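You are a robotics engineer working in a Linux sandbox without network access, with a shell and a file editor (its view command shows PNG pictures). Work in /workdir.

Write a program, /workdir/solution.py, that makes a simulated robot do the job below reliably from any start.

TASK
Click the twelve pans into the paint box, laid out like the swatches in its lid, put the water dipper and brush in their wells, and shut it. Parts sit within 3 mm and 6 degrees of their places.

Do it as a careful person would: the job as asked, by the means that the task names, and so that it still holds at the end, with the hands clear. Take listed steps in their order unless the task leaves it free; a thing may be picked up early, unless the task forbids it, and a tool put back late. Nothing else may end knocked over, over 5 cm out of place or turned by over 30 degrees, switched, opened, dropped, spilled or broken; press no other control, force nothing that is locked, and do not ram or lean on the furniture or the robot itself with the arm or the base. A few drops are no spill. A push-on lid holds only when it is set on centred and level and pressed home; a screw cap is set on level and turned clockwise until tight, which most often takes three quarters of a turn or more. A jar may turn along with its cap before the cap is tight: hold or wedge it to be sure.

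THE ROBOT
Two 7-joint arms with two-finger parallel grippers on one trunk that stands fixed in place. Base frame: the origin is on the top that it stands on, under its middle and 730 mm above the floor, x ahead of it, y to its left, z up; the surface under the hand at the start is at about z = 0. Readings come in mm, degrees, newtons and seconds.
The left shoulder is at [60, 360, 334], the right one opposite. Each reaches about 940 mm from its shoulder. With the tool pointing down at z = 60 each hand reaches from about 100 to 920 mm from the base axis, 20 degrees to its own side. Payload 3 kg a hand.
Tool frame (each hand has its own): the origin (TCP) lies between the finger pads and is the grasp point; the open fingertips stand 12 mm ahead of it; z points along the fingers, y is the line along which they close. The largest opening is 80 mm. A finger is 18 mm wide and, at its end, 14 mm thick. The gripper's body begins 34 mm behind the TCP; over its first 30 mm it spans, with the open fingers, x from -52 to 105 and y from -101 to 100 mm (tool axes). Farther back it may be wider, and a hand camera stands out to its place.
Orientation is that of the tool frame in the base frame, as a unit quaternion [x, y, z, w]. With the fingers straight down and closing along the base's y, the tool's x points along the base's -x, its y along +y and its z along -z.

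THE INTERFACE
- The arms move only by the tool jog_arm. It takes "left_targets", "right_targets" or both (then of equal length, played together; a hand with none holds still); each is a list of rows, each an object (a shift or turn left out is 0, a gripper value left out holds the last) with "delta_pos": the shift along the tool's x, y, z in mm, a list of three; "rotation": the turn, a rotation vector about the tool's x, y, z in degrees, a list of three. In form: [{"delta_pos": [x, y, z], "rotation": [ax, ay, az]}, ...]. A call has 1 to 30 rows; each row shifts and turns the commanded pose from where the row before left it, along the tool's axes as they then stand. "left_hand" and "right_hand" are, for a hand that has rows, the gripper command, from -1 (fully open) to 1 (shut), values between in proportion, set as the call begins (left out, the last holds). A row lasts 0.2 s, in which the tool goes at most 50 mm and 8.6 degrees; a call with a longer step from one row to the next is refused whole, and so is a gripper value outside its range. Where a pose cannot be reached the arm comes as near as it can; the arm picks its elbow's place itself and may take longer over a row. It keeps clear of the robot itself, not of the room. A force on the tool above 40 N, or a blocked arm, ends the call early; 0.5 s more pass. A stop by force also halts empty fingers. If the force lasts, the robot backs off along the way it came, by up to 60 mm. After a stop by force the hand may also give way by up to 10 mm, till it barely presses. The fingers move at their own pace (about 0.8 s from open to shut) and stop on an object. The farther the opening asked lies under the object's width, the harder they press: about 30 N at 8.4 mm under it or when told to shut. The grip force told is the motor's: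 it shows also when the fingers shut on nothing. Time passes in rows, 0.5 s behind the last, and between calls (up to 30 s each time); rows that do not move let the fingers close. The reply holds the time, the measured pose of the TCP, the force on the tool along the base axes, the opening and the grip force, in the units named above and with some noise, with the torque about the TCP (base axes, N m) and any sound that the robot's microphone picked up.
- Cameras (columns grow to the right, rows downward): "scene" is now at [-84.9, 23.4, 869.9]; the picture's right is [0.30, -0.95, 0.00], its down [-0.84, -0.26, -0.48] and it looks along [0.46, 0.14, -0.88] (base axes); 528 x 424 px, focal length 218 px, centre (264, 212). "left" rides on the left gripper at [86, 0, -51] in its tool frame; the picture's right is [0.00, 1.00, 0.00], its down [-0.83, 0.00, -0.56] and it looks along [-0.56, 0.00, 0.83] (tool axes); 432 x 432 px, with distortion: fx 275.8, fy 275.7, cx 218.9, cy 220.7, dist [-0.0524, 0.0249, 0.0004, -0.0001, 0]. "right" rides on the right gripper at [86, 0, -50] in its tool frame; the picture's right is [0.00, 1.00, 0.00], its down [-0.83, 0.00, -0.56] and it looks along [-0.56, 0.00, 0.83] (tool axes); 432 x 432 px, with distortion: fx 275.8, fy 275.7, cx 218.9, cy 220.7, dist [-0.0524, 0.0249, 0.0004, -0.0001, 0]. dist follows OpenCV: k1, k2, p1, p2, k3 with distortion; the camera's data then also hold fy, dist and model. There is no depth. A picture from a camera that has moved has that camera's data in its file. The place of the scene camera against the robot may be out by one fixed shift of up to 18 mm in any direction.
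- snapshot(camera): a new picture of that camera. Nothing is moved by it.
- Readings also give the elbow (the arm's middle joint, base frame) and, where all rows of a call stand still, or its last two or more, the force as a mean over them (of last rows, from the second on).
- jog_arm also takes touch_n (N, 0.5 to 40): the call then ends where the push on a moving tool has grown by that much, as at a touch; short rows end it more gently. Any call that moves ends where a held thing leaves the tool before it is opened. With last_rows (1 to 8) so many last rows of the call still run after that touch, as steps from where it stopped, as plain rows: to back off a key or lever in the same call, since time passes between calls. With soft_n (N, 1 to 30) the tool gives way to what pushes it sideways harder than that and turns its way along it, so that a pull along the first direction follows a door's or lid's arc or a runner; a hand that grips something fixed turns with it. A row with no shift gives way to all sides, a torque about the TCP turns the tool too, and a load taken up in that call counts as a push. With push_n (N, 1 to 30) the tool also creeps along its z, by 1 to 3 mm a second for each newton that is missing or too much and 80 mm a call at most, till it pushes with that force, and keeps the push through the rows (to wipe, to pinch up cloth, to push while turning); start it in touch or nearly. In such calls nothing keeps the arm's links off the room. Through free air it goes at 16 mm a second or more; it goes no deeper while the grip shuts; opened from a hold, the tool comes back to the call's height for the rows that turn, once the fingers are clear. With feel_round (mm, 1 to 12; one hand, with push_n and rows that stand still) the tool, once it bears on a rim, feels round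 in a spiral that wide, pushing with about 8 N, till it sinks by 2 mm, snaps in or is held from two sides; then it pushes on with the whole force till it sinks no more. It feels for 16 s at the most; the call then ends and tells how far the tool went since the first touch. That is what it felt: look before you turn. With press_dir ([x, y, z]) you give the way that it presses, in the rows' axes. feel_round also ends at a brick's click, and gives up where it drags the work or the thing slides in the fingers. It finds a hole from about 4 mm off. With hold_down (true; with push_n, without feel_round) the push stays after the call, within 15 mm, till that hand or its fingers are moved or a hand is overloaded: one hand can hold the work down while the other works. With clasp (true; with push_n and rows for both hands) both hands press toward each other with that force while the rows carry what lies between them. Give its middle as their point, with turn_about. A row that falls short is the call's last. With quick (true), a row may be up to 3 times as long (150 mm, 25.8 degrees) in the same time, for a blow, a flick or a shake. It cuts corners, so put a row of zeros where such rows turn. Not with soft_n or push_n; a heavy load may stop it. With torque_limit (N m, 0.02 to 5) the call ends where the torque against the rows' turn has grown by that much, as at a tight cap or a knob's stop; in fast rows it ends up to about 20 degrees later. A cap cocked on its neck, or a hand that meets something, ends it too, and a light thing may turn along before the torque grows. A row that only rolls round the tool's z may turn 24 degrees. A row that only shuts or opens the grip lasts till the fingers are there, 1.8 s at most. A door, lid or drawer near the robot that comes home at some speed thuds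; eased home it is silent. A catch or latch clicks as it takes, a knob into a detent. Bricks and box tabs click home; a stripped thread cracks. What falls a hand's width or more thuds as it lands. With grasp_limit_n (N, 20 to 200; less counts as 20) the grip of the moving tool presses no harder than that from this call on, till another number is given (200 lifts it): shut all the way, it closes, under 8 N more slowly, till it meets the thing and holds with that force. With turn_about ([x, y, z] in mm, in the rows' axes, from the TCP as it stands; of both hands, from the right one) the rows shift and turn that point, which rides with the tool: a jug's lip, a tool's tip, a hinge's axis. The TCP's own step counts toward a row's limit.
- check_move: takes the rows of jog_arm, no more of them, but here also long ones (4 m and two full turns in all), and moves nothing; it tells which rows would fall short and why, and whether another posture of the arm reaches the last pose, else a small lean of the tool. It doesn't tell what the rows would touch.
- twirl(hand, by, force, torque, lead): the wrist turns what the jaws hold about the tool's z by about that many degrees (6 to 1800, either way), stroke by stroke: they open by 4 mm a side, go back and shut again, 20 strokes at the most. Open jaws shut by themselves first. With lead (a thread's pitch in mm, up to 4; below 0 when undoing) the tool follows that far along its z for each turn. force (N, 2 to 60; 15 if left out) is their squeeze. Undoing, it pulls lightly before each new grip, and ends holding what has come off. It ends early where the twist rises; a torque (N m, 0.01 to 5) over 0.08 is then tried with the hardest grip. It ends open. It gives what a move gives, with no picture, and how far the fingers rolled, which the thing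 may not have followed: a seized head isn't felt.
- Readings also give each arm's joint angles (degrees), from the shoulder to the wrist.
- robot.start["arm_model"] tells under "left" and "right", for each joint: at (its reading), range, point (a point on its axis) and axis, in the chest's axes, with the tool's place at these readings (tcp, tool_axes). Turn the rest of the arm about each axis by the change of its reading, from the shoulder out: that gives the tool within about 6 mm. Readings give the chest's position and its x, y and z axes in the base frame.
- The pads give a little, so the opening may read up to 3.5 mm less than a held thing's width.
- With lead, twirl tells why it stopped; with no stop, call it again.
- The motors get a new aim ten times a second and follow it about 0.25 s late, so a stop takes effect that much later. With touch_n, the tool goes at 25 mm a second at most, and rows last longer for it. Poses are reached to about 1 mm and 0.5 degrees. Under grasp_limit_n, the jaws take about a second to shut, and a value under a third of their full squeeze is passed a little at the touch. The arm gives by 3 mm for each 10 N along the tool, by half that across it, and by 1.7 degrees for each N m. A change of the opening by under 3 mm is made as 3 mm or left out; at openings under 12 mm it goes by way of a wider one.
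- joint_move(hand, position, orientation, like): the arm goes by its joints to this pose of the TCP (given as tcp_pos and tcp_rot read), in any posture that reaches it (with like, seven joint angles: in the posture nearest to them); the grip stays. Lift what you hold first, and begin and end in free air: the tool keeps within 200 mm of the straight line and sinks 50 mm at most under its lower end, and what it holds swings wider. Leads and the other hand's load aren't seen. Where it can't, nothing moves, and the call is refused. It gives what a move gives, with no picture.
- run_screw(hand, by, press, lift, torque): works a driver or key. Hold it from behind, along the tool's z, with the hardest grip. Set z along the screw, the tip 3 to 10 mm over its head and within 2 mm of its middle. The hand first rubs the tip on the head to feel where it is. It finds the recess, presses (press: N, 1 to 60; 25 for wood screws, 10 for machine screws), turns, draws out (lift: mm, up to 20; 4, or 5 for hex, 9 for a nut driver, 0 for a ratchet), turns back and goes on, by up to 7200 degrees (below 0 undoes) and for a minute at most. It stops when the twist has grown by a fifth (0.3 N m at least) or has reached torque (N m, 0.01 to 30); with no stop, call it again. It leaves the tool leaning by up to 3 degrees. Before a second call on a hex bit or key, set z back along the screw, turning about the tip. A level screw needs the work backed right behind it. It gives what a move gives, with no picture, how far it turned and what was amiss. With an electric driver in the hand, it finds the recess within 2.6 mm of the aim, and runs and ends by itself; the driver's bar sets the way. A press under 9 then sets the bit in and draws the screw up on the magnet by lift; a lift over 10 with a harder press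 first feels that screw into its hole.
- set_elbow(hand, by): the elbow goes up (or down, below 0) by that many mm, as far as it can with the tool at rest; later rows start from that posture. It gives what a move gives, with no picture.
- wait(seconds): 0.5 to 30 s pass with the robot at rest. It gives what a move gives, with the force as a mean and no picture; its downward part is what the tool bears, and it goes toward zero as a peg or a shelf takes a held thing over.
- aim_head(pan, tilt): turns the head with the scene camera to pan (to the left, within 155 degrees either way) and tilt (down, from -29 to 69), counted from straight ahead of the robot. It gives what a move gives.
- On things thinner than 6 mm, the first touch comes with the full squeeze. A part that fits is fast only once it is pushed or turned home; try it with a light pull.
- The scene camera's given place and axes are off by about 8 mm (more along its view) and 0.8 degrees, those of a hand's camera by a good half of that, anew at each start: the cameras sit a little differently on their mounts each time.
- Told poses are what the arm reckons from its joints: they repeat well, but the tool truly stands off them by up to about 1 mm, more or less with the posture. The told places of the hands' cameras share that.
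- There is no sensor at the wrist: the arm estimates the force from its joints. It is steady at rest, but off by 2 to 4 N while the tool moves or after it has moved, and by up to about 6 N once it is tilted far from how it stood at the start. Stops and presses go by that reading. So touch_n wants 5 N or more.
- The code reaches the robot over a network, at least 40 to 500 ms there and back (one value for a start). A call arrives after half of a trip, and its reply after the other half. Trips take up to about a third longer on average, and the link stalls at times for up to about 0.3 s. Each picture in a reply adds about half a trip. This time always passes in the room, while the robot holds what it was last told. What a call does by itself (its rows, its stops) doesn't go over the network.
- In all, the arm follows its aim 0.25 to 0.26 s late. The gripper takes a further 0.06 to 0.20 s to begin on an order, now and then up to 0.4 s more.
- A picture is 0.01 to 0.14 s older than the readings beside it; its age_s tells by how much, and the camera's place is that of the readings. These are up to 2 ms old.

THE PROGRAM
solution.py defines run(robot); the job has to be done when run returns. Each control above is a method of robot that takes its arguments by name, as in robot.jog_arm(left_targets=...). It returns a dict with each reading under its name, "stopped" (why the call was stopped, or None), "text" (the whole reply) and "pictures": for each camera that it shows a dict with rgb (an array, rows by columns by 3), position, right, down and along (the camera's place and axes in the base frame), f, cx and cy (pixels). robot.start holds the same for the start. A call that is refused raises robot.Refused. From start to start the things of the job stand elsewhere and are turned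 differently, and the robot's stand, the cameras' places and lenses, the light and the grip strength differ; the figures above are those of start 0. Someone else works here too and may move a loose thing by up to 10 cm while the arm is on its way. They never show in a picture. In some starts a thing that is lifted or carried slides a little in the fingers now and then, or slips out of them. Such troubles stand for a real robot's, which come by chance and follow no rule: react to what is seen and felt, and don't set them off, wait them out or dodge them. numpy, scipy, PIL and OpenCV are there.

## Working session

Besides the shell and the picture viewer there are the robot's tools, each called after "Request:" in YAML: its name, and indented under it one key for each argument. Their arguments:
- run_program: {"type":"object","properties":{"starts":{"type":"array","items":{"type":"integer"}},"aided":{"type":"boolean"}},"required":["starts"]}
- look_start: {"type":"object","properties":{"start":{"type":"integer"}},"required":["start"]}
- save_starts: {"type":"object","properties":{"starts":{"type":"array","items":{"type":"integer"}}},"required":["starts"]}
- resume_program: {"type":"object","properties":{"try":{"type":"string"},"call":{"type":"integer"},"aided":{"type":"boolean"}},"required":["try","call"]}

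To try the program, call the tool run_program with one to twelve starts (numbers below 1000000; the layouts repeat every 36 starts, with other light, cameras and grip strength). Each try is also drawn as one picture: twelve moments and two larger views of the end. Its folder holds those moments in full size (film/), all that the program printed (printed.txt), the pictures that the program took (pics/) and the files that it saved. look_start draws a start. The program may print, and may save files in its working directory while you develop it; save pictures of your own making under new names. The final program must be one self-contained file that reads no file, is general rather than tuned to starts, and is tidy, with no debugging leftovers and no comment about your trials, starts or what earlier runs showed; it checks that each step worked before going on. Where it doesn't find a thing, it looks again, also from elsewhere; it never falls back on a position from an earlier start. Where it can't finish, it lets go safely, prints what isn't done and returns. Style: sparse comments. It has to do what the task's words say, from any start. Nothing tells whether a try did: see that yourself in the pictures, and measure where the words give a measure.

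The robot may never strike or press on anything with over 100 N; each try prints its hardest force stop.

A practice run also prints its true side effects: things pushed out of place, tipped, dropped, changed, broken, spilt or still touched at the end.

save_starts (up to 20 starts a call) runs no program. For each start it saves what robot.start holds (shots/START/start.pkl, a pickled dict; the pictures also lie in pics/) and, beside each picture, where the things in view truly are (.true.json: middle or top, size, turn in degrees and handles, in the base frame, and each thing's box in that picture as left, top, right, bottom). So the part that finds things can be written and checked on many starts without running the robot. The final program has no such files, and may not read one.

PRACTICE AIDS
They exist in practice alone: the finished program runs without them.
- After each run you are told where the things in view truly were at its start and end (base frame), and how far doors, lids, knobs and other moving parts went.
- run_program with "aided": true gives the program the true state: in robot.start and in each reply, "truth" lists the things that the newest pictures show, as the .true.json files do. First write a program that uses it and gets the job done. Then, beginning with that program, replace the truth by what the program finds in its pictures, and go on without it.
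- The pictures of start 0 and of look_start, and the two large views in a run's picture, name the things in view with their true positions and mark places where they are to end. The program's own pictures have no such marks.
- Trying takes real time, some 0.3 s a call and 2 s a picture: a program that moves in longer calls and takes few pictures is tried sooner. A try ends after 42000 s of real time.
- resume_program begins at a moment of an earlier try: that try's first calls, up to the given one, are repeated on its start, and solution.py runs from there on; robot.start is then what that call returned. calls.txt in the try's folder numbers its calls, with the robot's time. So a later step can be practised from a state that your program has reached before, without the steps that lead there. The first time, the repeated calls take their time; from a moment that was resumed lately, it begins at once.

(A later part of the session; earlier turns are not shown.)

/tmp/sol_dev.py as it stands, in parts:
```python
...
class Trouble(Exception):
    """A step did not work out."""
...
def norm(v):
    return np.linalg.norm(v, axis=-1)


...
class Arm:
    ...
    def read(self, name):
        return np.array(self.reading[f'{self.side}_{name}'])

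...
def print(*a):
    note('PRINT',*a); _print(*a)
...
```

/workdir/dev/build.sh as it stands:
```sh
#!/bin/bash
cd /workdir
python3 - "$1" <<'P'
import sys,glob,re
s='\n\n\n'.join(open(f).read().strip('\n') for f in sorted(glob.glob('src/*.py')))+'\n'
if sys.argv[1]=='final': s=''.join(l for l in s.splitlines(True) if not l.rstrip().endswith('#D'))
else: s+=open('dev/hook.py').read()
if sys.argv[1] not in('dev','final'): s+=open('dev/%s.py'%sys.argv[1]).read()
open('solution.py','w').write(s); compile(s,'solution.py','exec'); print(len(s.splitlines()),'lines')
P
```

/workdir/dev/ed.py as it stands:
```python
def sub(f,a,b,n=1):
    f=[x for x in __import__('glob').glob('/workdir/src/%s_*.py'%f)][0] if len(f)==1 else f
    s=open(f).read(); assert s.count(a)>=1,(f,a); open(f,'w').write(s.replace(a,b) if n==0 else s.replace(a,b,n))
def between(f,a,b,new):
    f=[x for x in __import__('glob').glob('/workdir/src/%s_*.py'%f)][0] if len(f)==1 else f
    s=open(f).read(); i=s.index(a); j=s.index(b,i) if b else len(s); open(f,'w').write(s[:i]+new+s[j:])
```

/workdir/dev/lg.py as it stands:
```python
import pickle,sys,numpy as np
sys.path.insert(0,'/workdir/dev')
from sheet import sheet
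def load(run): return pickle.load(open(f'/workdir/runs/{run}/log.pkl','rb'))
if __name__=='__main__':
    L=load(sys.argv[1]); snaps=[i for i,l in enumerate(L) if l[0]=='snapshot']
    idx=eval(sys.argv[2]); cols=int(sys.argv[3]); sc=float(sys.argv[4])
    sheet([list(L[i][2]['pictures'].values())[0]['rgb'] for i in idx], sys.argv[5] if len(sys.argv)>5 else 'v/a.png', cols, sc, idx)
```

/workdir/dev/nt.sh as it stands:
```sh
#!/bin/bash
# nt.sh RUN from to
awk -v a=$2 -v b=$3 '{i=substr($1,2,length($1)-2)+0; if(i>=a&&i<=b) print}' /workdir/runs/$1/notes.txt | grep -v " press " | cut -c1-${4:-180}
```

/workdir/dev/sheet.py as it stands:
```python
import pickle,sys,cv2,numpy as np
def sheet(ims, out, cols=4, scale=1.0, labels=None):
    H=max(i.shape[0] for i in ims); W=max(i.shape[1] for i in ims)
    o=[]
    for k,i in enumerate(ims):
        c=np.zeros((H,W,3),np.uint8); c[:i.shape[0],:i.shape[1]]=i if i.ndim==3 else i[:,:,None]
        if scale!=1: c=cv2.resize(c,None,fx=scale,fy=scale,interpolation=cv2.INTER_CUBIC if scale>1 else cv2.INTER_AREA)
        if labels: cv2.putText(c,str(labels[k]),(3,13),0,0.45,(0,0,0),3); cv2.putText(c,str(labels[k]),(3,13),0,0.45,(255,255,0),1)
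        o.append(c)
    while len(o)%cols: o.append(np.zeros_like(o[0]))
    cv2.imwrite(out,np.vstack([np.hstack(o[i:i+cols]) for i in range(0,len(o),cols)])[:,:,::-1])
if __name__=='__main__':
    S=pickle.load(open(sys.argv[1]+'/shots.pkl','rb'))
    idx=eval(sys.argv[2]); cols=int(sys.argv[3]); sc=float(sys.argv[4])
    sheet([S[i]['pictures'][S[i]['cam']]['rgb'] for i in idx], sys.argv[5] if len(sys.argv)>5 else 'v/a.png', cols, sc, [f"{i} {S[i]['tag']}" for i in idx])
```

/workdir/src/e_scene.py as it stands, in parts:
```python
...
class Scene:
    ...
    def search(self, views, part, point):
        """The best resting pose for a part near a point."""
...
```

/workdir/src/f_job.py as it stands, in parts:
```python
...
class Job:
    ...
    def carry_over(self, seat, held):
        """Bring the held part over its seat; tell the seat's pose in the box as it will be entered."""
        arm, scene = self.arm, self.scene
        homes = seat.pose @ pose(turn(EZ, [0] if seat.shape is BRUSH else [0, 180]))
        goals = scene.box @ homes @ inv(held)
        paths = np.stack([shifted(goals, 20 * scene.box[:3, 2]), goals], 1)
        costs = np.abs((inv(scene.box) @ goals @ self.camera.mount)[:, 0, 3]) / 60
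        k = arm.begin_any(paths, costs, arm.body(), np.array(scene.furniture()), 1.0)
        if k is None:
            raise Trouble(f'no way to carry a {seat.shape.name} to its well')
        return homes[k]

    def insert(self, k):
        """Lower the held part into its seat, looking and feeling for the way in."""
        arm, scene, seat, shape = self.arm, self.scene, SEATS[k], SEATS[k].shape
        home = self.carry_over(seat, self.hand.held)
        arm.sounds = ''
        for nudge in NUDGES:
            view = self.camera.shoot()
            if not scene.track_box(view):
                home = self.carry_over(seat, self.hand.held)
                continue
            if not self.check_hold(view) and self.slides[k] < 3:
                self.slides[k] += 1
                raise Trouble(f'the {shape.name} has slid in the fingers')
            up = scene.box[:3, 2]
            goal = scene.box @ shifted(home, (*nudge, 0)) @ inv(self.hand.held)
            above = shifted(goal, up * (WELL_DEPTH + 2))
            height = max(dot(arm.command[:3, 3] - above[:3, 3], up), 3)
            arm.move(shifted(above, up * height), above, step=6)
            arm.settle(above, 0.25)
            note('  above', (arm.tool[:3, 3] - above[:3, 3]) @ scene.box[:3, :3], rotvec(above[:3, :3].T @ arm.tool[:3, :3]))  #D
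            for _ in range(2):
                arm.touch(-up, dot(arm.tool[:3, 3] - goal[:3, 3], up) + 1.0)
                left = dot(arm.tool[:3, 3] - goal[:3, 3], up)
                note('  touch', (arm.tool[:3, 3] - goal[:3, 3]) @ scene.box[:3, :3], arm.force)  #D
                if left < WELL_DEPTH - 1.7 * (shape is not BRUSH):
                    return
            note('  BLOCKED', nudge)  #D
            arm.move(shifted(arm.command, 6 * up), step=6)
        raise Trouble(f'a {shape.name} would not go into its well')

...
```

```bash
cd /workdir && python3 - <<'E'
import sys; sys.path.insert(0,'dev')
from ed import *
sub('f',"""        home = self.carry_over(seat, self.hand.held)
        arm.sounds = ''
""","""        home = self.carry_over(seat, self.hand.held)
""")
sub('f',"""            raise Trouble(f'no way to carry a {seat.shape.name} to its well')
""","""            raise Trouble(f'no way to carry a {seat.shape.name} to its well')
        arm.sounds = ''
""")
E
dev/build.sh dev
```

```text
2015 lines
```

Request:
run_program:
  starts: [132,134,135,136,137,138]

```text
start 132: the program ran to its end; ended at 1336 s after 956 calls; force stops 0; side effects: none; picture: runs/031_start132/film.png
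truly, at the start (base frame, mm): paint box middle [552.0, 226.0, 14.0], turned 178.0 degrees; water dipper middle [224.0, 75.0, 17.0], turned -9.0 degrees; watercolor brush middle [807.0, 22.0, 14.0], turned 41.0 degrees; yellow paint pan middle [411.0, 229.0, 13.0], turned -4.0 degrees; orange paint pan middle [164.0, 180.0, 13.0], turned 130.0 degrees; red paint pan middle [319.0, 312.0, 7.0], turned 64.0 degrees; purple paint pan middle [282.0, 130.0, 15.0], turned -123.0 degrees; teal paint pan middle [225.0, 203.0, 15.0], turned -155.0 degrees; green paint pan middle [659.0, 386.0, 7.0], turned -95.0 degrees; beige paint pan middle [828.0, 283.0, 7.0], turned 79.0 degrees; brown paint pan middle [601.0, 345.0, 7.0], turned -69.0 degrees; black paint pan middle [390.0, 128.0, 15.0], turned 173.0 degrees; paint box leaflet middle [640.0, -247.0, 133.0], turned -179.0 degrees; paint box lid middle [547.0, 92.0, 48.0], turned to 150.0 degrees (shut 0.0, open 150.0)
truly, at the end (base frame, mm): paint box middle [554.0, 226.0, 14.0], turned 178.0 degrees; water dipper middle [480.0, 207.0, 25.0], turned -101.0 degrees; watercolor brush middle [556.0, 275.0, 21.0], turned 178.0 degrees; yellow paint pan middle [630.0, 179.0, 24.0], turned 178.0 degrees; orange paint pan middle [607.0, 180.0, 24.0], turned 178.0 degrees; red paint pan middle [584.0, 181.0, 24.0], turned -2.0 degrees; pink paint pan middle [560.0, 182.0, 24.0], turned -2.0 degrees; purple paint pan middle [537.0, 183.0, 24.0], turned 178.0 degrees; blue paint pan middle [513.0, 184.0, 24.0], turned 178.0 degrees; teal paint pan middle [632.0, 229.0, 23.0], turned 178.0 degrees; green paint pan middle [609.0, 230.0, 23.0], turned -2.0 degrees; beige paint pan middle [585.0, 231.0, 22.0], turned -2.0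 degrees; brown paint pan middle [562.0, 232.0, 22.0], turned -2.0 degrees; gray paint pan middle [538.0, 233.0, 22.0], turned -2.0 degrees; black paint pan middle [515.0, 234.0, 22.0], turned 178.0 degrees; paint box lid middle [549.0, 92.0, 48.0], turned to 150.0 degrees (shut 0.0, open 150.0)
truly, parts that move: paint box lid turns from 0 (shut) to 150 (open) degrees: 150 at the start, 150 to 150 on the way, 150 at the end
Not done: 1 pan not in place, lid not shut.
cpu 235 s, wall 1311 s, 957 calls, 155 pictures

start 134: the program ran to its end; ended at 1089 s after 708 calls; force stops 0; side effects: none; picture: runs/031_start134/film.png
truly, at the start (base frame, mm): paint box middle [550.0, 150.0, 15.0], turned -180.0 degrees; water dipper middle [323.0, 16.0, 17.0], turned 93.0 degrees; watercolor brush middle [846.0, 25.0, 14.0], turned -35.0 degrees; yellow paint pan middle [387.0, 110.0, 15.0], turned -174.0 degrees; orange paint pan middle [300.0, 298.0, 7.0], turned -175.0 degrees; red paint pan middle [184.0, 176.0, 15.0], turned 5.0 degrees; pink paint pan middle [580.0, 272.0, 7.0], turned 36.0 degrees; purple paint pan middle [235.0, 318.0, 7.0], turned 123.0 degrees; blue paint pan middle [755.0, 194.0, 15.0], turned -81.0 degrees; teal paint pan middle [327.0, 151.0, 15.0], turned -47.0 degrees; green paint pan middle [687.0, 215.0, 15.0], turned 7.0 degrees; beige paint pan middle [818.0, 131.0, 15.0], turned -122.0 degrees; brown paint pan middle [662.0, 356.0, 7.0], turned -119.0 degrees; black paint pan middle [499.0, 313.0, 7.0], turned 60.0 degrees; paint box lid middle [550.0, 15.0, 46.0], turned to 150.0 degrees (shut 0.0, open 150.0); paint box leaflet middle [547.0, -249.0, 133.0], turned 177.0 degrees
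truly, at the end (base frame, mm): paint box middle [551.0, 150.0, 15.0], turned -180.0 degrees; water dipper middle [478.0, 128.0, 26.0], turned 17.0 degrees; watercolor brush middle [550.0, 199.0, 23.0], turned -180.0 degrees; yellow paint pan middle [629.0, 106.0, 24.0], turned -180.0 degrees; orange paint pan middle [606.0, 106.0, 24.0], turned -180.0 degrees; red paint pan middle [582.0, 106.0, 24.0], turned 0.0 degrees; pink paint pan middle [559.0, 106.0, 24.0], turned 0.0 degrees; purple paint pan middle [535.0, 106.0, 24.0], turned -180.0 degrees; blue paint pan middle [512.0, 106.0, 24.0], turned -180.0 degrees; teal paint pan middle [629.0, 156.0, 24.0], turned 0.0 degrees; green paint pan middle [606.0, 156.0, 24.0], turned 0.0 degrees; beige paint pan middle [582.0, 156.0, 24.0], turned 180.0 degrees; brown paint pan middle [559.0, 156.0, 24.0], turned 180.0 degrees; gray paint pan middle [535.0, 156.0, 24.0], turned 0.0 degrees; black paint pan middle [512.0, 156.0, 24.0], turned 0.0 degrees; paint box lid middle [551.0, 151.0, 35.0], turned to -0.0 degrees (shut 0.0, open 150.0)
truly, parts that move: paint box lid turns from 0 (shut) to 150 (open) degrees: 150 at the start, -0 to 150 on the way, -0 at the end
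The paint box is filled and shut.
cpu 63 s, wall 987 s, 709 calls, 93 pictures

start 135: the program ran to its end; ended at 830 s after 688 calls; force stops 0; side effects: none; picture: runs/031_start135/film.png
truly, at the start (base frame, mm): paint box middle [450.0, 100.0, 15.0], turned -180.0 degrees; water dipper middle [160.0, -27.0, 17.0], turned -134.0 degrees; watercolor brush middle [678.0, -69.0, 14.0], turned 77.0 degrees; yellow paint pan middle [367.0, 296.0, 7.0], turned -74.0 degrees; orange paint pan middle [71.0, 103.0, 15.0], turned 159.0 degrees; red paint pan middle [204.0, 300.0, 7.0], turned 96.0 degrees; pink paint pan middle [642.0, 299.0, 7.0], turned 7.0 degrees; purple paint pan middle [188.0, 246.0, 7.0], turned 11.0 degrees; blue paint pan middle [435.0, 312.0, 7.0], turned -29.0 degrees; teal paint pan middle [122.0, 110.0, 15.0], turned -52.0 degrees; green paint pan middle [509.0, 244.0, 7.0], turned -64.0 degrees; beige paint pan middle [626.0, 52.0, 15.0], turned 20.0 degrees; brown paint pan middle [442.0, 234.0, 7.0], turned -148.0 degrees; gray paint pan middle [758.0, 230.0, 7.0], turned -27.0 degrees; black paint pan middle [256.0, 54.0, 15.0], turned 32.0 degrees; paint box lid middle [450.0, -35.0, 46.0], turned to 150.0 degrees (shut 0.0, open 150.0)
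truly, at the end (base frame, mm): paint box middle [451.0, 100.0, 15.0], turned 180.0 degrees; water dipper middle [378.0, 78.0, 26.0], turned 121.0 degrees; watercolor brush middle [450.0, 149.0, 23.0], turned 180.0 degrees; yellow paint pan middle [529.0, 56.0, 24.0], turned 0.0 degrees; orange paint pan middle [505.0, 56.0, 24.0], turned -180.0 degrees; red paint pan middle [482.0, 56.0, 24.0], turned 180.0 degrees; pink paint pan middle [458.0, 56.0, 24.0], turned 0.0 degrees; purple paint pan middle [435.0, 56.0, 24.0], turned 0.0 degrees; blue paint pan middle [411.0, 56.0, 24.0], turned 180.0 degrees; teal paint pan middle [529.0, 106.0, 24.0], turned 0.0 degrees; green paint pan middle [505.0, 106.0, 24.0], turned 0.0 degrees; beige paint pan middle [482.0, 106.0, 24.0], turned 0.0 degrees; brown paint pan middle [458.0, 106.0, 24.0], turned -180.0 degrees; gray paint pan middle [435.0, 106.0, 24.0], turned 0.0 degrees; black paint pan middle [411.0, 106.0, 24.0], turned 1.0 degrees; paint box lid middle [451.0, 101.0, 35.0], turned to -0.0 degrees (shut 0.0, open 150.0)
truly, parts that move: paint box lid turns from 0 (shut) to 150 (open) degrees: 150 at the start, -0 to 150 on the way, -0 at the end
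Trying again: the part slipped out of the fingers.
The paint box is filled and shut.
cpu 56 s, wall 773 s, 689 calls, 83 pictures

start 136: the program ran to its end; ended at 876 s after 729 calls; force stops 0; side effects: none; picture: runs/031_start136/film.png
truly, at the start (base frame, mm): paint box middle [550.0, 100.0, 15.0], turned -180.0 degrees; water dipper middle [251.0, -40.0, 17.0], turned -147.0 degrees; watercolor brush middle [799.0, -85.0, 14.0], turned -89.0 degrees; yellow paint pan middle [468.0, 219.0, 7.0], turned 110.0 degrees; orange paint pan middle [182.0, 169.0, 15.0], turned -47.0 degrees; red paint pan middle [279.0, 242.0, 7.0], turned -170.0 degrees; pink paint pan middle [681.0, 119.0, 15.0], turned -71.0 degrees; purple paint pan middle [335.0, 69.0, 15.0], turned 75.0 degrees; blue paint pan middle [553.0, 257.0, 7.0], turned -75.0 degrees; teal paint pan middle [300.0, 187.0, 10.0], turned 105.0 degrees; green paint pan middle [655.0, 222.0, 7.0], turned -160.0 degrees; beige paint pan middle [849.0, 197.0, 10.0], turned -158.0 degrees; brown paint pan middle [741.0, 253.0, 7.0], turned 146.0 degrees; gray paint pan middle [712.0, 53.0, 15.0], turned 43.0 degrees; black paint pan middle [397.0, 112.0, 15.0], turned -1.0 degrees; paint box lid middle [550.0, -35.0, 46.0], turned to 150.0 degrees (shut 0.0, open 150.0)
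truly, at the end (base frame, mm): paint box middle [551.0, 100.0, 15.0], turned 180.0 degrees; water dipper middle [478.0, 78.0, 26.0], turned 126.0 degrees; watercolor brush middle [551.0, 148.0, 23.0], turned -180.0 degrees; yellow paint pan middle [629.0, 56.0, 24.0], turned -180.0 degrees; orange paint pan middle [605.0, 56.0, 24.0], turned 0.0 degrees; red paint pan middle [582.0, 56.0, 24.0], turned 180.0 degrees; pink paint pan middle [558.0, 56.0, 24.0], turned -180.0 degrees; purple paint pan middle [535.0, 56.0, 24.0], turned 0.0 degrees; blue paint pan middle [511.0, 56.0, 24.0], turned -180.0 degrees; teal paint pan middle [629.0, 106.0, 24.0], turned -180.0 degrees; green paint pan middle [605.0, 106.0, 24.0], turned 180.0 degrees; beige paint pan middle [582.0, 106.0, 24.0], turned 0.0 degrees; brown paint pan middle [558.0, 106.0, 24.0], turned 180.0 degrees; gray paint pan middle [535.0, 106.0, 24.0], turned 0.0 degrees; black paint pan middle [511.0, 106.0, 24.0], turned 0.0 degrees; paint box lid middle [551.0, 101.0, 35.0], turned to -0.0 degrees (shut 0.0, open 150.0)
truly, parts that move: paint box lid turns from 0 (shut) to 150 (open) degrees: 150 at the start, -0 to 150 on the way, -0 at the end
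Trying again: the colour of a pan is in doubt.
The paint box is filled and shut.
cpu 63 s, wall 845 s, 730 calls, 94 pictures

start 137: the program ran to its end; ended at 1514 s after 1097 calls; force stops 0; side effects: none; picture: runs/031_start137/film.png
truly, at the start (base frame, mm): paint box middle [450.0, 100.0, 15.0], turned 180.0 degrees; water dipper middle [187.0, -87.0, 17.0], turned 157.0 degrees; watercolor brush middle [667.0, -79.0, 14.0], turned 152.0 degrees; yellow paint pan middle [420.0, 209.0, 7.0], turned -173.0 degrees; orange paint pan middle [233.0, 296.0, 7.0], turned 57.0 degrees; red paint pan middle [108.0, 63.0, 15.0], turned -98.0 degrees; pink paint pan middle [552.0, 304.0, 7.0], turned 45.0 degrees; purple paint pan middle [167.0, 124.0, 15.0], turned 69.0 degrees; blue paint pan middle [656.0, 181.0, 12.0], turned -115.0 degrees; teal paint pan middle [97.0, 147.0, 15.0], turned 30.0 degrees; green paint pan middle [695.0, 110.0, 15.0], turned -134.0 degrees; beige paint pan middle [761.0, 223.0, 7.0], turned -85.0 degrees; brown paint pan middle [583.0, 215.0, 7.0], turned 100.0 degrees; gray paint pan middle [748.0, 58.0, 15.0], turned 134.0 degrees; black paint pan middle [372.0, 279.0, 7.0], turned 112.0 degrees; paint box lid middle [450.0, -35.0, 46.0], turned to 150.0 degrees (shut 0.0, open 150.0)
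truly, at the end (base frame, mm): paint box middle [451.0, 100.0, 15.0], turned 180.0 degrees; water dipper middle [377.0, 78.0, 26.0], turned 70.0 degrees; watercolor brush middle [450.0, 149.0, 23.0], turned -180.0 degrees; yellow paint pan middle [528.0, 56.0, 24.0], turned 180.0 degrees; orange paint pan middle [505.0, 56.0, 24.0], turned 0.0 degrees; red paint pan middle [481.0, 56.0, 24.0], turned 0.0 degrees; pink paint pan middle [234.0, 58.0, 15.0], turned -30.0 degrees; purple paint pan middle [434.0, 56.0, 24.0], turned 180.0 degrees; blue paint pan middle [411.0, 56.0, 24.0], turned 180.0 degrees; teal paint pan middle [529.0, 106.0, 24.0], turned 0.0 degrees; green paint pan middle [505.0, 106.0, 24.0], turned 0.0 degrees; beige paint pan middle [482.0, 106.0, 24.0], turned 180.0 degrees; brown paint pan middle [458.0, 106.0, 24.0], turned 179.0 degrees; gray paint pan middle [435.0, 106.0, 24.0], turned 180.0 degrees; black paint pan middle [411.0, 106.0, 24.0], turned 0.0 degrees; green project board middle [450.0, 10.0, 4.0], turned 180.0 degrees
truly, parts that move: paint box lid turns from 0 (shut) to 150 (open) degrees: 150 at the start, 150 to 150 on the way, 150 at the end
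Trying again: the part slipped out of the fingers.
Trying again: the colour of a pan is in doubt.
Trying again: the part slipped out of the fingers.
Trying again: the colour of a pan is in doubt.
Trying again: the colour of a pan is in doubt.
Trying again: the colour of a pan is in doubt.
Trying again: the colour of a pan is in doubt.
Trying again: the colour of a pan is in doubt.
Trying again: the colour of a pan is in doubt.
Trying again: the colour of a pan is in doubt.
Not done: 1 pan not in place, lid not shut.
cpu 466 s, wall 1633 s, 1098 calls, 203 pictures

start 138: the program ran to its end; ended at 827 s after 686 calls; force stops 0; side effects: none; picture: runs/031_start138/film.png
truly, at the start (base frame, mm): paint box middle [529.0, 149.0, 15.0], turned -168.0 degrees; water dipper middle [280.0, 30.0, 17.0], turned 46.0 degrees; watercolor brush middle [810.0, 0.0, 14.0], turned -176.0 degrees; yellow paint pan middle [455.0, 301.0, 7.0], turned 35.0 degrees; red paint pan middle [272.0, 142.0, 15.0], turned -150.0 degrees; pink paint pan middle [680.0, 142.0, 15.0], turned 176.0 degrees; purple paint pan middle [246.0, 205.0, 15.0], turned 25.0 degrees; blue paint pan middle [783.0, 136.0, 15.0], turned 150.0 degrees; teal paint pan middle [200.0, 144.0, 15.0], turned -100.0 degrees; green paint pan middle [749.0, 378.0, 7.0], turned 100.0 degrees; beige paint pan middle [834.0, 373.0, 7.0], turned -112.0 degrees; brown paint pan middle [652.0, 357.0, 7.0], turned 127.0 degrees; gray paint pan middle [898.0, 164.0, 15.0], turned -154.0 degrees; black paint pan middle [504.0, 271.0, 7.0], turned -97.0 degrees; paint box lid middle [558.0, 17.0, 46.0], turned to 150.0 degrees (shut 0.0, open 150.0); green project board middle [550.0, 60.0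, 4.0], turned -180.0 degrees
truly, at the end (base frame, mm): paint box middle [530.0, 149.0, 15.0], turned -168.0 degrees; water dipper middle [463.0, 112.0, 26.0], turned -33.0 degrees; watercolor brush middle [519.0, 196.0, 23.0], turned -168.0 degrees; yellow paint pan middle [616.0, 122.0, 24.0], turned 12.0 degrees; orange paint pan middle [593.0, 117.0, 24.0], turned -168.0 degrees; red paint pan middle [570.0, 112.0, 24.0], turned -168.0 degrees; pink paint pan middle [547.0, 107.0, 24.0], turned -167.0 degrees; purple paint pan middle [524.0, 102.0, 24.0], turned 12.0 degrees; blue paint pan middle [501.0, 97.0, 24.0], turned 12.0 degrees; teal paint pan middle [605.0, 171.0, 24.0], turned 12.0 degrees; green paint pan middle [582.0, 166.0, 24.0], turned 13.0 degrees; beige paint pan middle [559.0, 161.0, 24.0], turned -168.0 degrees; brown paint pan middle [536.0, 156.0, 24.0], turned -168.0 degrees; gray paint pan middle [513.0, 151.0, 24.0], turned -167.0 degrees; black paint pan middle [490.0, 146.0, 24.0], turned -168.0 degrees; paint box lid middle [530.0, 150.0, 35.0], turned to -0.0 degrees (shut 0.0, open 150.0)
truly, parts that move: paint box lid turns from 0 (shut) to 150 (open) degrees: 150 at the start, -0 to 150 on the way, -0 at the end
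The paint box is filled and shut.
cpu 46 s, wall 785 s, 687 calls, 84 pictures
```

```bash
cd /workdir && grep -n "STOW\|PRINT\|corr" runs/031_start137/notes.txt | cut -c1-150; grep "seated" runs/031_start132/notes.txt | tail -42 | cut -c1-100 | awk '{print}' | grep -E "seated (3|8|10) "
```

```text
2:[49] box [ 449.9    99.72   22.2     0.01   -0.37 -179.85] corr [ 0.84  4.86 -8.82 -0.48 -0.53 -0.  ] [0.96 0.95 0.96 0.95 0.96 0.92] board [450.  1
35:[85] STOW pan 2 0.00 [108.04  62.78  14.39] 5 t 120.90
41:[107] STOW pan 2 0.00 [240.06  24.86  14.52] 6 t 145.30
59:[146] STOW pan 0 0.00 [419.34 208.7    6.09] 6 t 187.80
66:[166] STOW pan 0 0.00 [239.89  55.44  14.52] 7 t 213.10
86:[205] STOW pan 9 0.00 [582.8  214.81   6.58] 6 t 256.10
101:[243] STOW pan 11 0.00 [372.22 278.27   6.76] 7 t 298.90
117:[282] STOW pan 4 0.00 [167.05 123.88  14.36] 8 t 343.50
123:[302] STOW pan 4 0.00 [240.33  54.56  14.48] 9 t 365.90
140:[340] STOW pan 5 0.00 [656.58 181.14  12.08] 6 t 408.50
156:[381] STOW pan 3 0.00 [551.56 304.02   6.38] 5 t 455.20
161:[392] PRINT Trying again: the part slipped out of the fingers.
169:[412] STOW pan 3 inf [509.35 215.36   6.65] 0 t 495.50
175:[436] STOW pan 3 2.20 [234.11  58.12  14.52] 1 t 523.70
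176:[436] PRINT Trying again: the colour of a pan is in doubt.
179:[444] STOW pan 7 0.00 [695.35 109.72  14.33] 10 t 533.00
184:[456] PRINT Trying again: the part slipped out of the fingers.
193:[492] STOW pan 7 0.00 [509.84 105.7   26.7 ] 6 t 623.50
200:[512] STOW pan 7 0.00 [659.72 115.14  14.53] 7 t 649.50
215:[552] STOW pan 10 0.00 [748.27  57.57  14.48] 9 t 694.20
231:[589] STOW pan 1 0.00 [233.27 295.91   6.03] 6 t 735.60
238:[609] STOW pan 1 0.00 [660.28 144.27  14.55] 7 t 758.90
254:[644] STOW pan 8 0.00 [760.42 222.79   6.36] 8 t 797.80
269:[683] STOW pan 6 0.00 [ 97.05 146.72  14.23] 8 t 840.60
275:[705] STOW pan 6 0.00 [659.82 145.09  14.5 ] 9 t 869.30
291:[741] STOW pan 3 2.20 [234.12  58.09  14.6 ] 1 t 907.20
292:[741] PRINT Trying again: the colour of a pan is in doubt.
295:[750] STOW pan 3 2.20 [233.94  58.19  14.94] 1 t 918.30
296:[750] PRINT Trying again: the colour of a pan is in doubt.
299:[758] STOW pan 3 2.20 [233.97  58.13  14.88] 1 t 929.20
300:[758] PRINT Trying again: the colour of a pan is in doubt.
315:[846] STOW pan 3 2.20 [233.78  58.17  14.93] 1 t 1097.60
316:[846] PRINT Trying again: the colour of a pan is in doubt.
319:[855] STOW pan 3 2.20 [233.75  58.25  15.06] 1 t 1108.90
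320:[855] PRINT Trying again: the colour of a pan is in doubt.
323:[863] STOW pan 3 2.20 [233.88  58.26  14.96] 1 t 1118.00
324:[863] PRINT Trying again: the colour of a pan is in doubt.
328:[871] STOW pan 3 2.20 [233.94  58.29  15.04] 1 t 1126.60
329:[871] PRINT Trying again: the colour of a pan is in doubt.
349:[960] STOW dipper 12 0.00 [187.01 -87.35  16.58] 0 t 1291.20
372:[1065] STOW brush 13 0.00 [667.66 -79.84  13.73] 0 t 1475.20
396:[1097] PRINT Not done: 1 pan not in place, lid not shut.
397:[1097] PRINT cpu 466 s, wall 1633 s, 1098 calls, 203 pictures
[846]   seated 3 [ 0.   -0.05 -0.08 -0.19 -0.02  0.09] [21.12  0.21]
[846]   seated 8 [-0.05 -0.03 -0.23  0.22 -0.21  0.03] [-1.98  0.14]
[846]   seated 10 [ 0.39  0.    0.07  0.    0.11 -0.02] [-21.15   0.03]
[849]   seated 3 [-0.02  0.02 -0.12 -1.09  0.01 -0.09] [85.02  0.74]
[849]   seated 8 [-0.07  0.06 -0.25 -0.91 -0.4  -0.25] [68.91  0.64]
[849]   seated 10 [ 0.29 -0.16 -0.35 -0.2   0.34  0.18] [13.3   0.05]
[852]   seated 10 [0.2  0.02 0.16 0.03 0.13 0.15] [-23.97   0.03]
[855]   seated 10 [-0.11 -0.18  0.15  0.24 -0.06 -0.01] [23.01  0.04]
[954]   seated 3 [-0.    0.01 -0.09 -0.34 -0.02 -0.02] [48.39  0.31]
[954]   seated 8 [ 0.05 -0.12 -0.12  0.18 -0.13  0.09] [72.1   0.73]
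```

```bash
cd /workdir && dev/nt.sh 031_start137 381 440 170; dev/nt.sh 031_start137 738 760 170; python3 dev/lg.py 031_start137 '[381,412,436,741,750,758]' 3 0.9 v/a.png; python3 dev/lg.py 031_start132 '[846,849,852,855]' 2 1.2 v/b.png
```

```text
[381]   place pan [551.56 304.02   6.38] tilt 0 ev 377 m 0.86 1 3
[381] STOW pan 3 0.00 [551.56 304.02   6.38] 5 t 455.20
[383] grasp left direct [  0.   0.  12.   0. 180.   0.] cost 0.00 lean 0.01 [ 10.2  22.   -3.2 137.4   3.8  20.8  48.8]
[386]   hover [ 0.14  0.22 -0.49 -0.01  0.03  0.01] 0.87 [551.51 304.28   5.89]
[389]   gripped 29.20 30.00 [0.18 0.31 0.07]
[392]    call joint_move ['stopped (left hand): the held thing left the tool; the commanded pose is now the measured one']
[392] PRINT Trying again: the part slipped out of the fingers.
[397]   track box [-0.29  0.55  0.04  0.01 -0.03  0.09] 0.94
[400]   place pan [508.49 218.72   6.49] tilt 180 ev 43 m 0.33 1 0
[409]   place pan [695.24 109.7   14.32] tilt 0 ev 388 m 0.74 2 3
[409]   place pan [747.98  57.41  14.65] tilt 0 ev 282 m 0.64 1 3
[409]   place brush [668.57 -80.23  14.42] tilt 0 ev 273 m 0.47 1 3
[409]   place pan [509.14 215.15   6.75] tilt 180 ev 181 m 0.69 3 0
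[412]   place pan [509.35 215.36   6.65] tilt 180 ev 230 m 0.76 1 3
[412] STOW pan 3 inf [509.35 215.36   6.65] 0 t 495.50
[416] grasp left FETCH [ 0.  0. -7.  0.  0.  0.] cost 42.50 lean 0.00 [ 20.5  20.5  -2.2 141.5   2.7  18.1  27.9]
[419]   hover [-0.17  0.21 -0.22  0.03  0.03 -0.11] 0.92 [509.47 215.6    6.87]
[422]   gripped 29.20 30.00 [-0.37 -0.27 -0.01]
[427] set down [240.    55.    19.33] lean 45.00 tilt 135.07
[436]   place pan [234.11  58.12  14.52] tilt 0 ev 40 m 0.49 1 0
[436] STOW pan 3 2.20 [234.11  58.12  14.52] 1 t 523.70
[436] PRINT Trying again: the colour of a pan is in doubt.
[741]   place pan [234.12  58.09  14.6 ] tilt 180 ev 137 m 0.90 1 1
[741] STOW pan 3 2.20 [234.12  58.09  14.6 ] 1 t 907.20
[741] PRINT Trying again: the colour of a pan is in doubt.
[746]   track box [-0.37  0.44  0.52  0.05 -0.16  0.02] 0.91
[750]   place pan [233.94  58.19  14.94] tilt 180 ev 186 m 0.77 1 2
[750] STOW pan 3 2.20 [233.94  58.19  14.94] 1 t 918.30
[750] PRINT Trying again: the colour of a pan is in doubt.
[755]   track box [ 0.51 -0.06 -0.38  0.01  0.1   0.01] 0.93
[758]   place pan [233.97  58.13  14.88] tilt 180 ev 229 m 0.64 1 3
[758] STOW pan 3 2.20 [233.97  58.13  14.88] 1 t 929.20
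[758] PRINT Trying again: the colour of a pan is in doubt.
```

View /workdir/v/a.png

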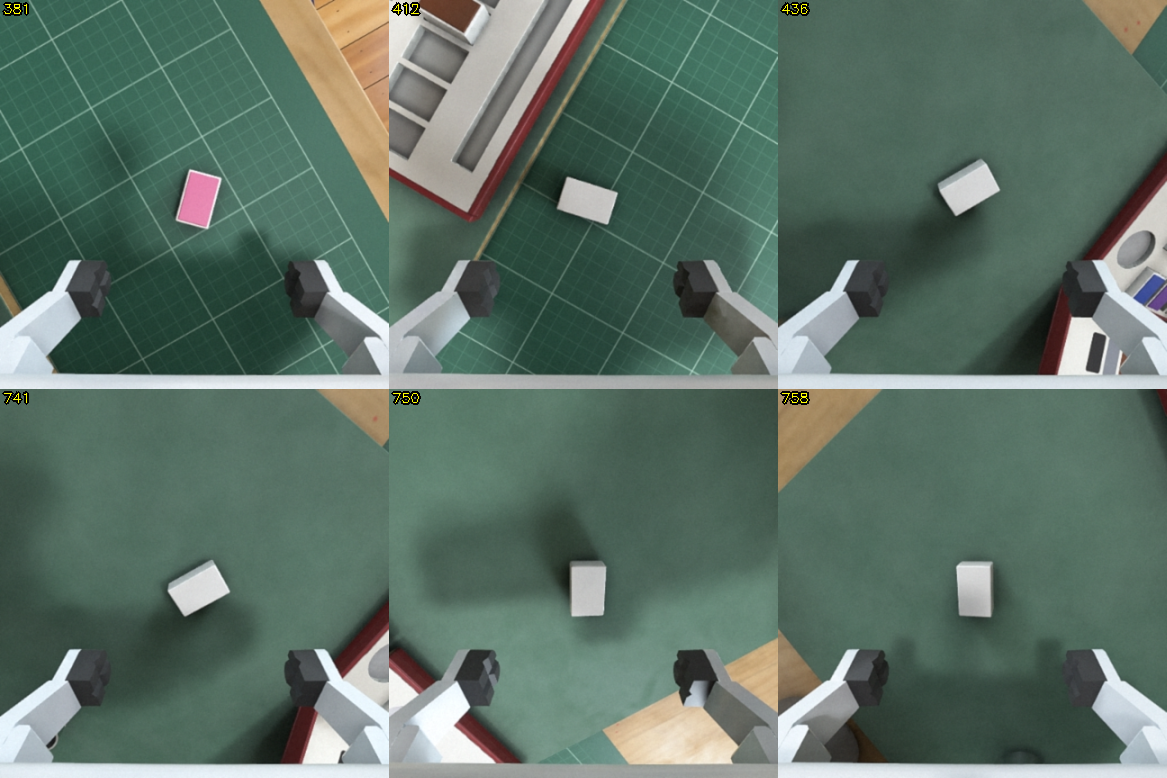

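View /workdir/v/b.png

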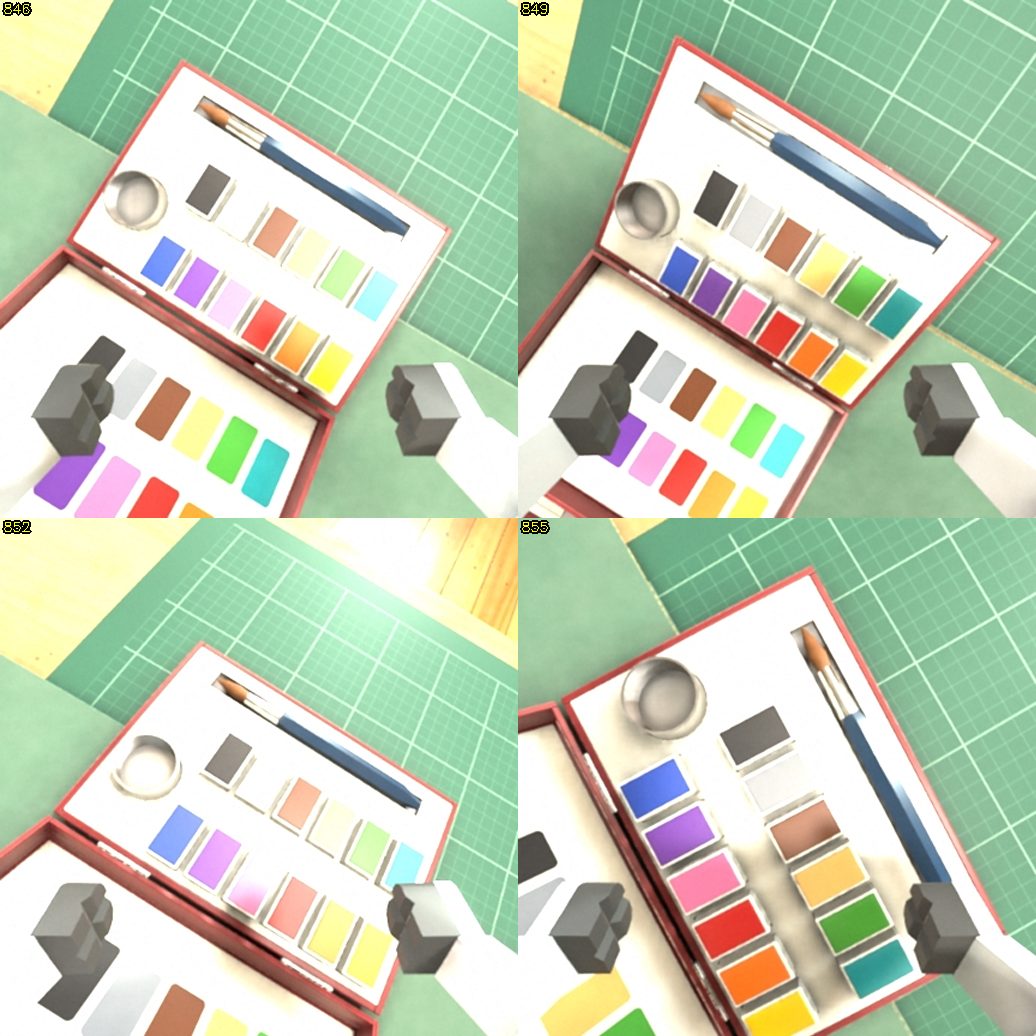

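```bash
cd /workdir && python3 - <<'E'
import glob,re,numpy as np
for f in sorted(glob.glob('runs/0[12345]*/notes.txt')):
    L=open(f).read().split('\n'); g=None
    for i,l in enumerate(L):
        if '] grasp' in l: g=l
        m=re.search(r'set down \[(.*?)\] lean (\S+) tilt (\S+)',l)
        if m and float(m[3])>25:
            at=np.array(m[1].split(),float); res=[]
            for l2 in L[i+1:i+60]:
                m2=re.search(r'place (\w+) \[(.*?)\] tilt (\d+)',l2)
                if m2 and np.linalg.norm(np.array(m2[2].split(),float)-at)<35: res.append((m2[1],m2[3]))
                if '] grasp' in l2: break
            print(f[5:17],g[g.index('grasp'):][:90],'| lean',m[2],'tilt',m[3],'->',res[:3])
E
```

```text
014_start0/n grasp left FETCH [ -8.05  -2.68   2.69  68.72  49.35 139.35] cost 67.99 lean 37.50 [ 47.9  | lean 45.00 tilt 84.14 -> [('pan', '90')]
014_start0/n grasp left FETCH [ -6.94   0.     0.91 135.33  -0.   118.68] cost 36.75 lean 7.50 [ 48.4   | lean 45.00 tilt 37.33 -> [('pan', '0')]
015_start0/n grasp left FETCH [ -8.05  -0.89  -4.17  76.93  16.39 155.99] cost 57.34 lean 37.49 [ 79.1  | lean 45.00 tilt 82.77 -> [('pan', '90'), ('pan', '90')]
015_start15/ grasp left FETCH [ -7.45   2.01  10.52 -11.67 132.57 -28.18] cost 48.96 lean 45.00 [ 0.7 6 | lean -21.00 tilt 33.44 -> [('pan', '0')]
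015_start19/ grasp left FETCH [ -9.95  14.52   2.01 -31.37 116.63 -75.74] cost 66.34 lean 45.00 [-9.  7 | lean -21.00 tilt 68.35 -> [('pan', '47'), ('pan', '90'), ('pan', '90')]
015_start19/ grasp left FETCH [  0.     6.94   0.91  74.77 -74.77  65.57] cost 38.25 lean 7.50 [ 39.3   | lean 45.00 tilt 37.67 -> [('pan', '0')]
016_start0/n grasp left FETCH [ -8.05  -0.89  -4.17  76.93  16.39 155.99] cost 57.34 lean 37.49 [ 79.6  | lean 45.00 tilt 82.63 -> [('pan', '90')]
016_start11/ grasp left FETCH [ -9.95   0.    -4.95  68.88  -0.   166.3 ] cost 57.18 lean 44.99 [ 58.5  | lean 45.00 tilt 90.10 -> [('pan', '90'), ('pan', '90'), ('pan', '90')]
016_start11/ grasp left FETCH [ -6.94   0.     0.91 135.33  -0.   118.68] cost 36.75 lean 7.50 [ 92.5   | lean 45.00 tilt 37.58 -> [('pan', '0')]
017_start28/ grasp left FETCH [ -8.97   0.56   2.62 141.13   9.91  94.3 ] cost 20.90 lean 22.50 [ -3.4  | lean 45.00 tilt 25.23 -> [('pan', '0')]
017_start3/n grasp left FETCH [-11.47   0.56   2.62 141.13   9.91  94.3 ] cost 21.66 lean 22.49 [ -2.2  | lean 45.00 tilt 25.23 -> [('pan', '0')]
018_start7/n grasp left FETCH [  1.81  -0.    -9.26   0.   -15.     0.  ] cost 41.80 lean 15.00 [ 24.6  | lean 45.00 tilt 120.05 -> [('pan', '90')]
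018_start7/n grasp left FETCH [ -6.94   0.     0.91 135.33  -0.   118.68] cost 18.75 lean 7.50 [ 49.2   | lean 45.00 tilt 37.76 -> [('pan', '0')]
018_start7/n grasp left FETCH [ -0.     9.44  11.91  74.77 -74.77  65.57] cost 34.47 lean 7.50 [ 17.2   | lean 45.00 tilt 37.50 -> [('pan', '0')]
020_start43/ grasp left FETCH [ 0.  0. -7.  0.  0.  0.] cost 42.50 lean 0.00 [  8.4  24.    6.9 129.7   | lean 45.00 tilt 135.24 -> [('pan', '180')]
020_start43/ grasp left FETCH [  4.95  -0.    -9.95 -68.88   0.   166.3 ] cost 43.18 lean 45.00 [ 35.2  | lean -21.00 tilt 114.09 -> [('pan', '90')]
020_start43/ grasp left FETCH [ -6.94   0.     0.91 135.33  -0.   118.68] cost 18.75 lean 7.50 [ 76.8   | lean 45.00 tilt 37.52 -> [('pan', '0')]
020_start48/ grasp left FETCH [ -4.21   0.   -10.16  35.12  -0.   176.54] cost 41.58 lean 22.50 [ -6.5  | lean 45.00 tilt 112.73 -> []
020_start48/ grasp left FETCH [ -6.94   0.     0.91 135.33  -0.   118.68] cost 18.75 lean 7.51 [ 46.4   | lean 45.00 tilt 37.32 -> [('pan', '0'), ('pan', '0')]
025_start100 grasp left FETCH [ -8.97   0.56   2.62 141.13   9.91  94.3 ] cost 20.89 lean 22.49 [  1.4  | lean 45.00 tilt 25.58 -> [('pan', '0')]
025_start108 grasp left FETCH [ -8.05  -0.89  -4.17  76.93  16.4  155.99] cost 39.34 lean 37.50 [ 83.3  | lean 45.00 tilt 82.56 -> [('pan', '90')]
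026_start119 grasp left FETCH [-10.55   0.    -4.26  79.61  -0.   161.44] cost 37.57 lean 37.49 [ 59.5  | lean 45.00 tilt 82.69 -> [('pan', '90'), ('pan', '90'), ('pan', '90')]
026_start119 grasp left FETCH [ -6.76   0.     1.81 142.8   -0.   109.58] cost 18.00 lean 14.99 [  47.2 | lean 45.00 tilt 30.08 -> [('pan', '180')]
026_start119 grasp left FETCH [  4.95   0.    -9.95 -68.88   0.   166.3 ] cost 43.18 lean 45.00 [ 68.5  | lean -21.00 tilt 113.81 -> [('pan', '90'), ('pan', '90'), ('pan', '90')]
026_start119 grasp left FETCH [ -6.94   0.     0.91 135.33  -0.   118.68] cost 18.75 lean 7.50 [119.5   | lean 45.00 tilt 37.34 -> [('pan', '0')]
029_start132 grasp left FETCH [  0.   0.  -7.   0.   0. 180.] cost 42.50 lean 0.00 [ 35.4   8.6   2.8 1 | lean 45.00 tilt 134.86 -> [('pan', '0')]
031_start132 grasp left FETCH [ -4.21   0.   -10.16  35.12  -0.   176.54] cost 41.58 lean 22.50 [ 12.3  | lean 45.00 tilt 112.44 -> [('pan', '90')]
031_start132 grasp left FETCH [ 0.  0. -7.  0.  0.  0.] cost 42.50 lean 0.00 [ 56.9  18.9  -3.3 142.5   | lean 45.00 tilt 134.88 -> [('pan', '0')]
031_start136 grasp left FETCH [ -6.47   0.56   2.62 141.13   9.91  94.3 ] cost 20.13 lean 22.50 [ -3.1  | lean 45.00 tilt 25.43 -> [('pan', '0')]
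031_start137 grasp left FETCH [ 0.  0. -7.  0.  0.  0.] cost 42.50 lean 0.00 [ 20.5  20.5  -2.2 141.5   | lean 45.00 tilt 135.07 -> [('pan', '0')]
```

```bash
cd /workdir && cat runs/02[3-9]_*/notes.txt runs/031*/notes.txt | grep "  top " | awk '{print $3}' | python3 -c "
import sys,numpy as np
a=np.array([float(x) for x in sys.stdin]); print(len(a),np.percentile(a,[0,0.5,2,10,50,90,98,99.5,100]).round(2)); print(np.sort(a)[:8],np.sort(a)[-45:])"; grep -h -B1 -A0 "  top " runs/031*/notes.txt | grep -A1 "\] lid" | cut -c1-100
```

```text
539 [-3.57 -1.19 -0.5   0.33  1.45  1.81  1.99  2.11  4.75]
[-3.57 -3.51 -1.65 -0.98 -0.95 -0.88 -0.72 -0.68] [1.83 1.84 1.84 1.84 1.84 1.84 1.84 1.84 1.85 1.86 1.87 1.87 1.88 1.88
 1.89 1.89 1.9  1.9  1.91 1.92 1.93 1.94 1.94 1.95 1.95 1.96 1.96 1.96
 1.96 1.96 1.98 1.98 1.99 1.99 1.99 2.   2.01 2.01 2.02 2.07 2.07 2.11
 2.12 2.14 4.75]
```

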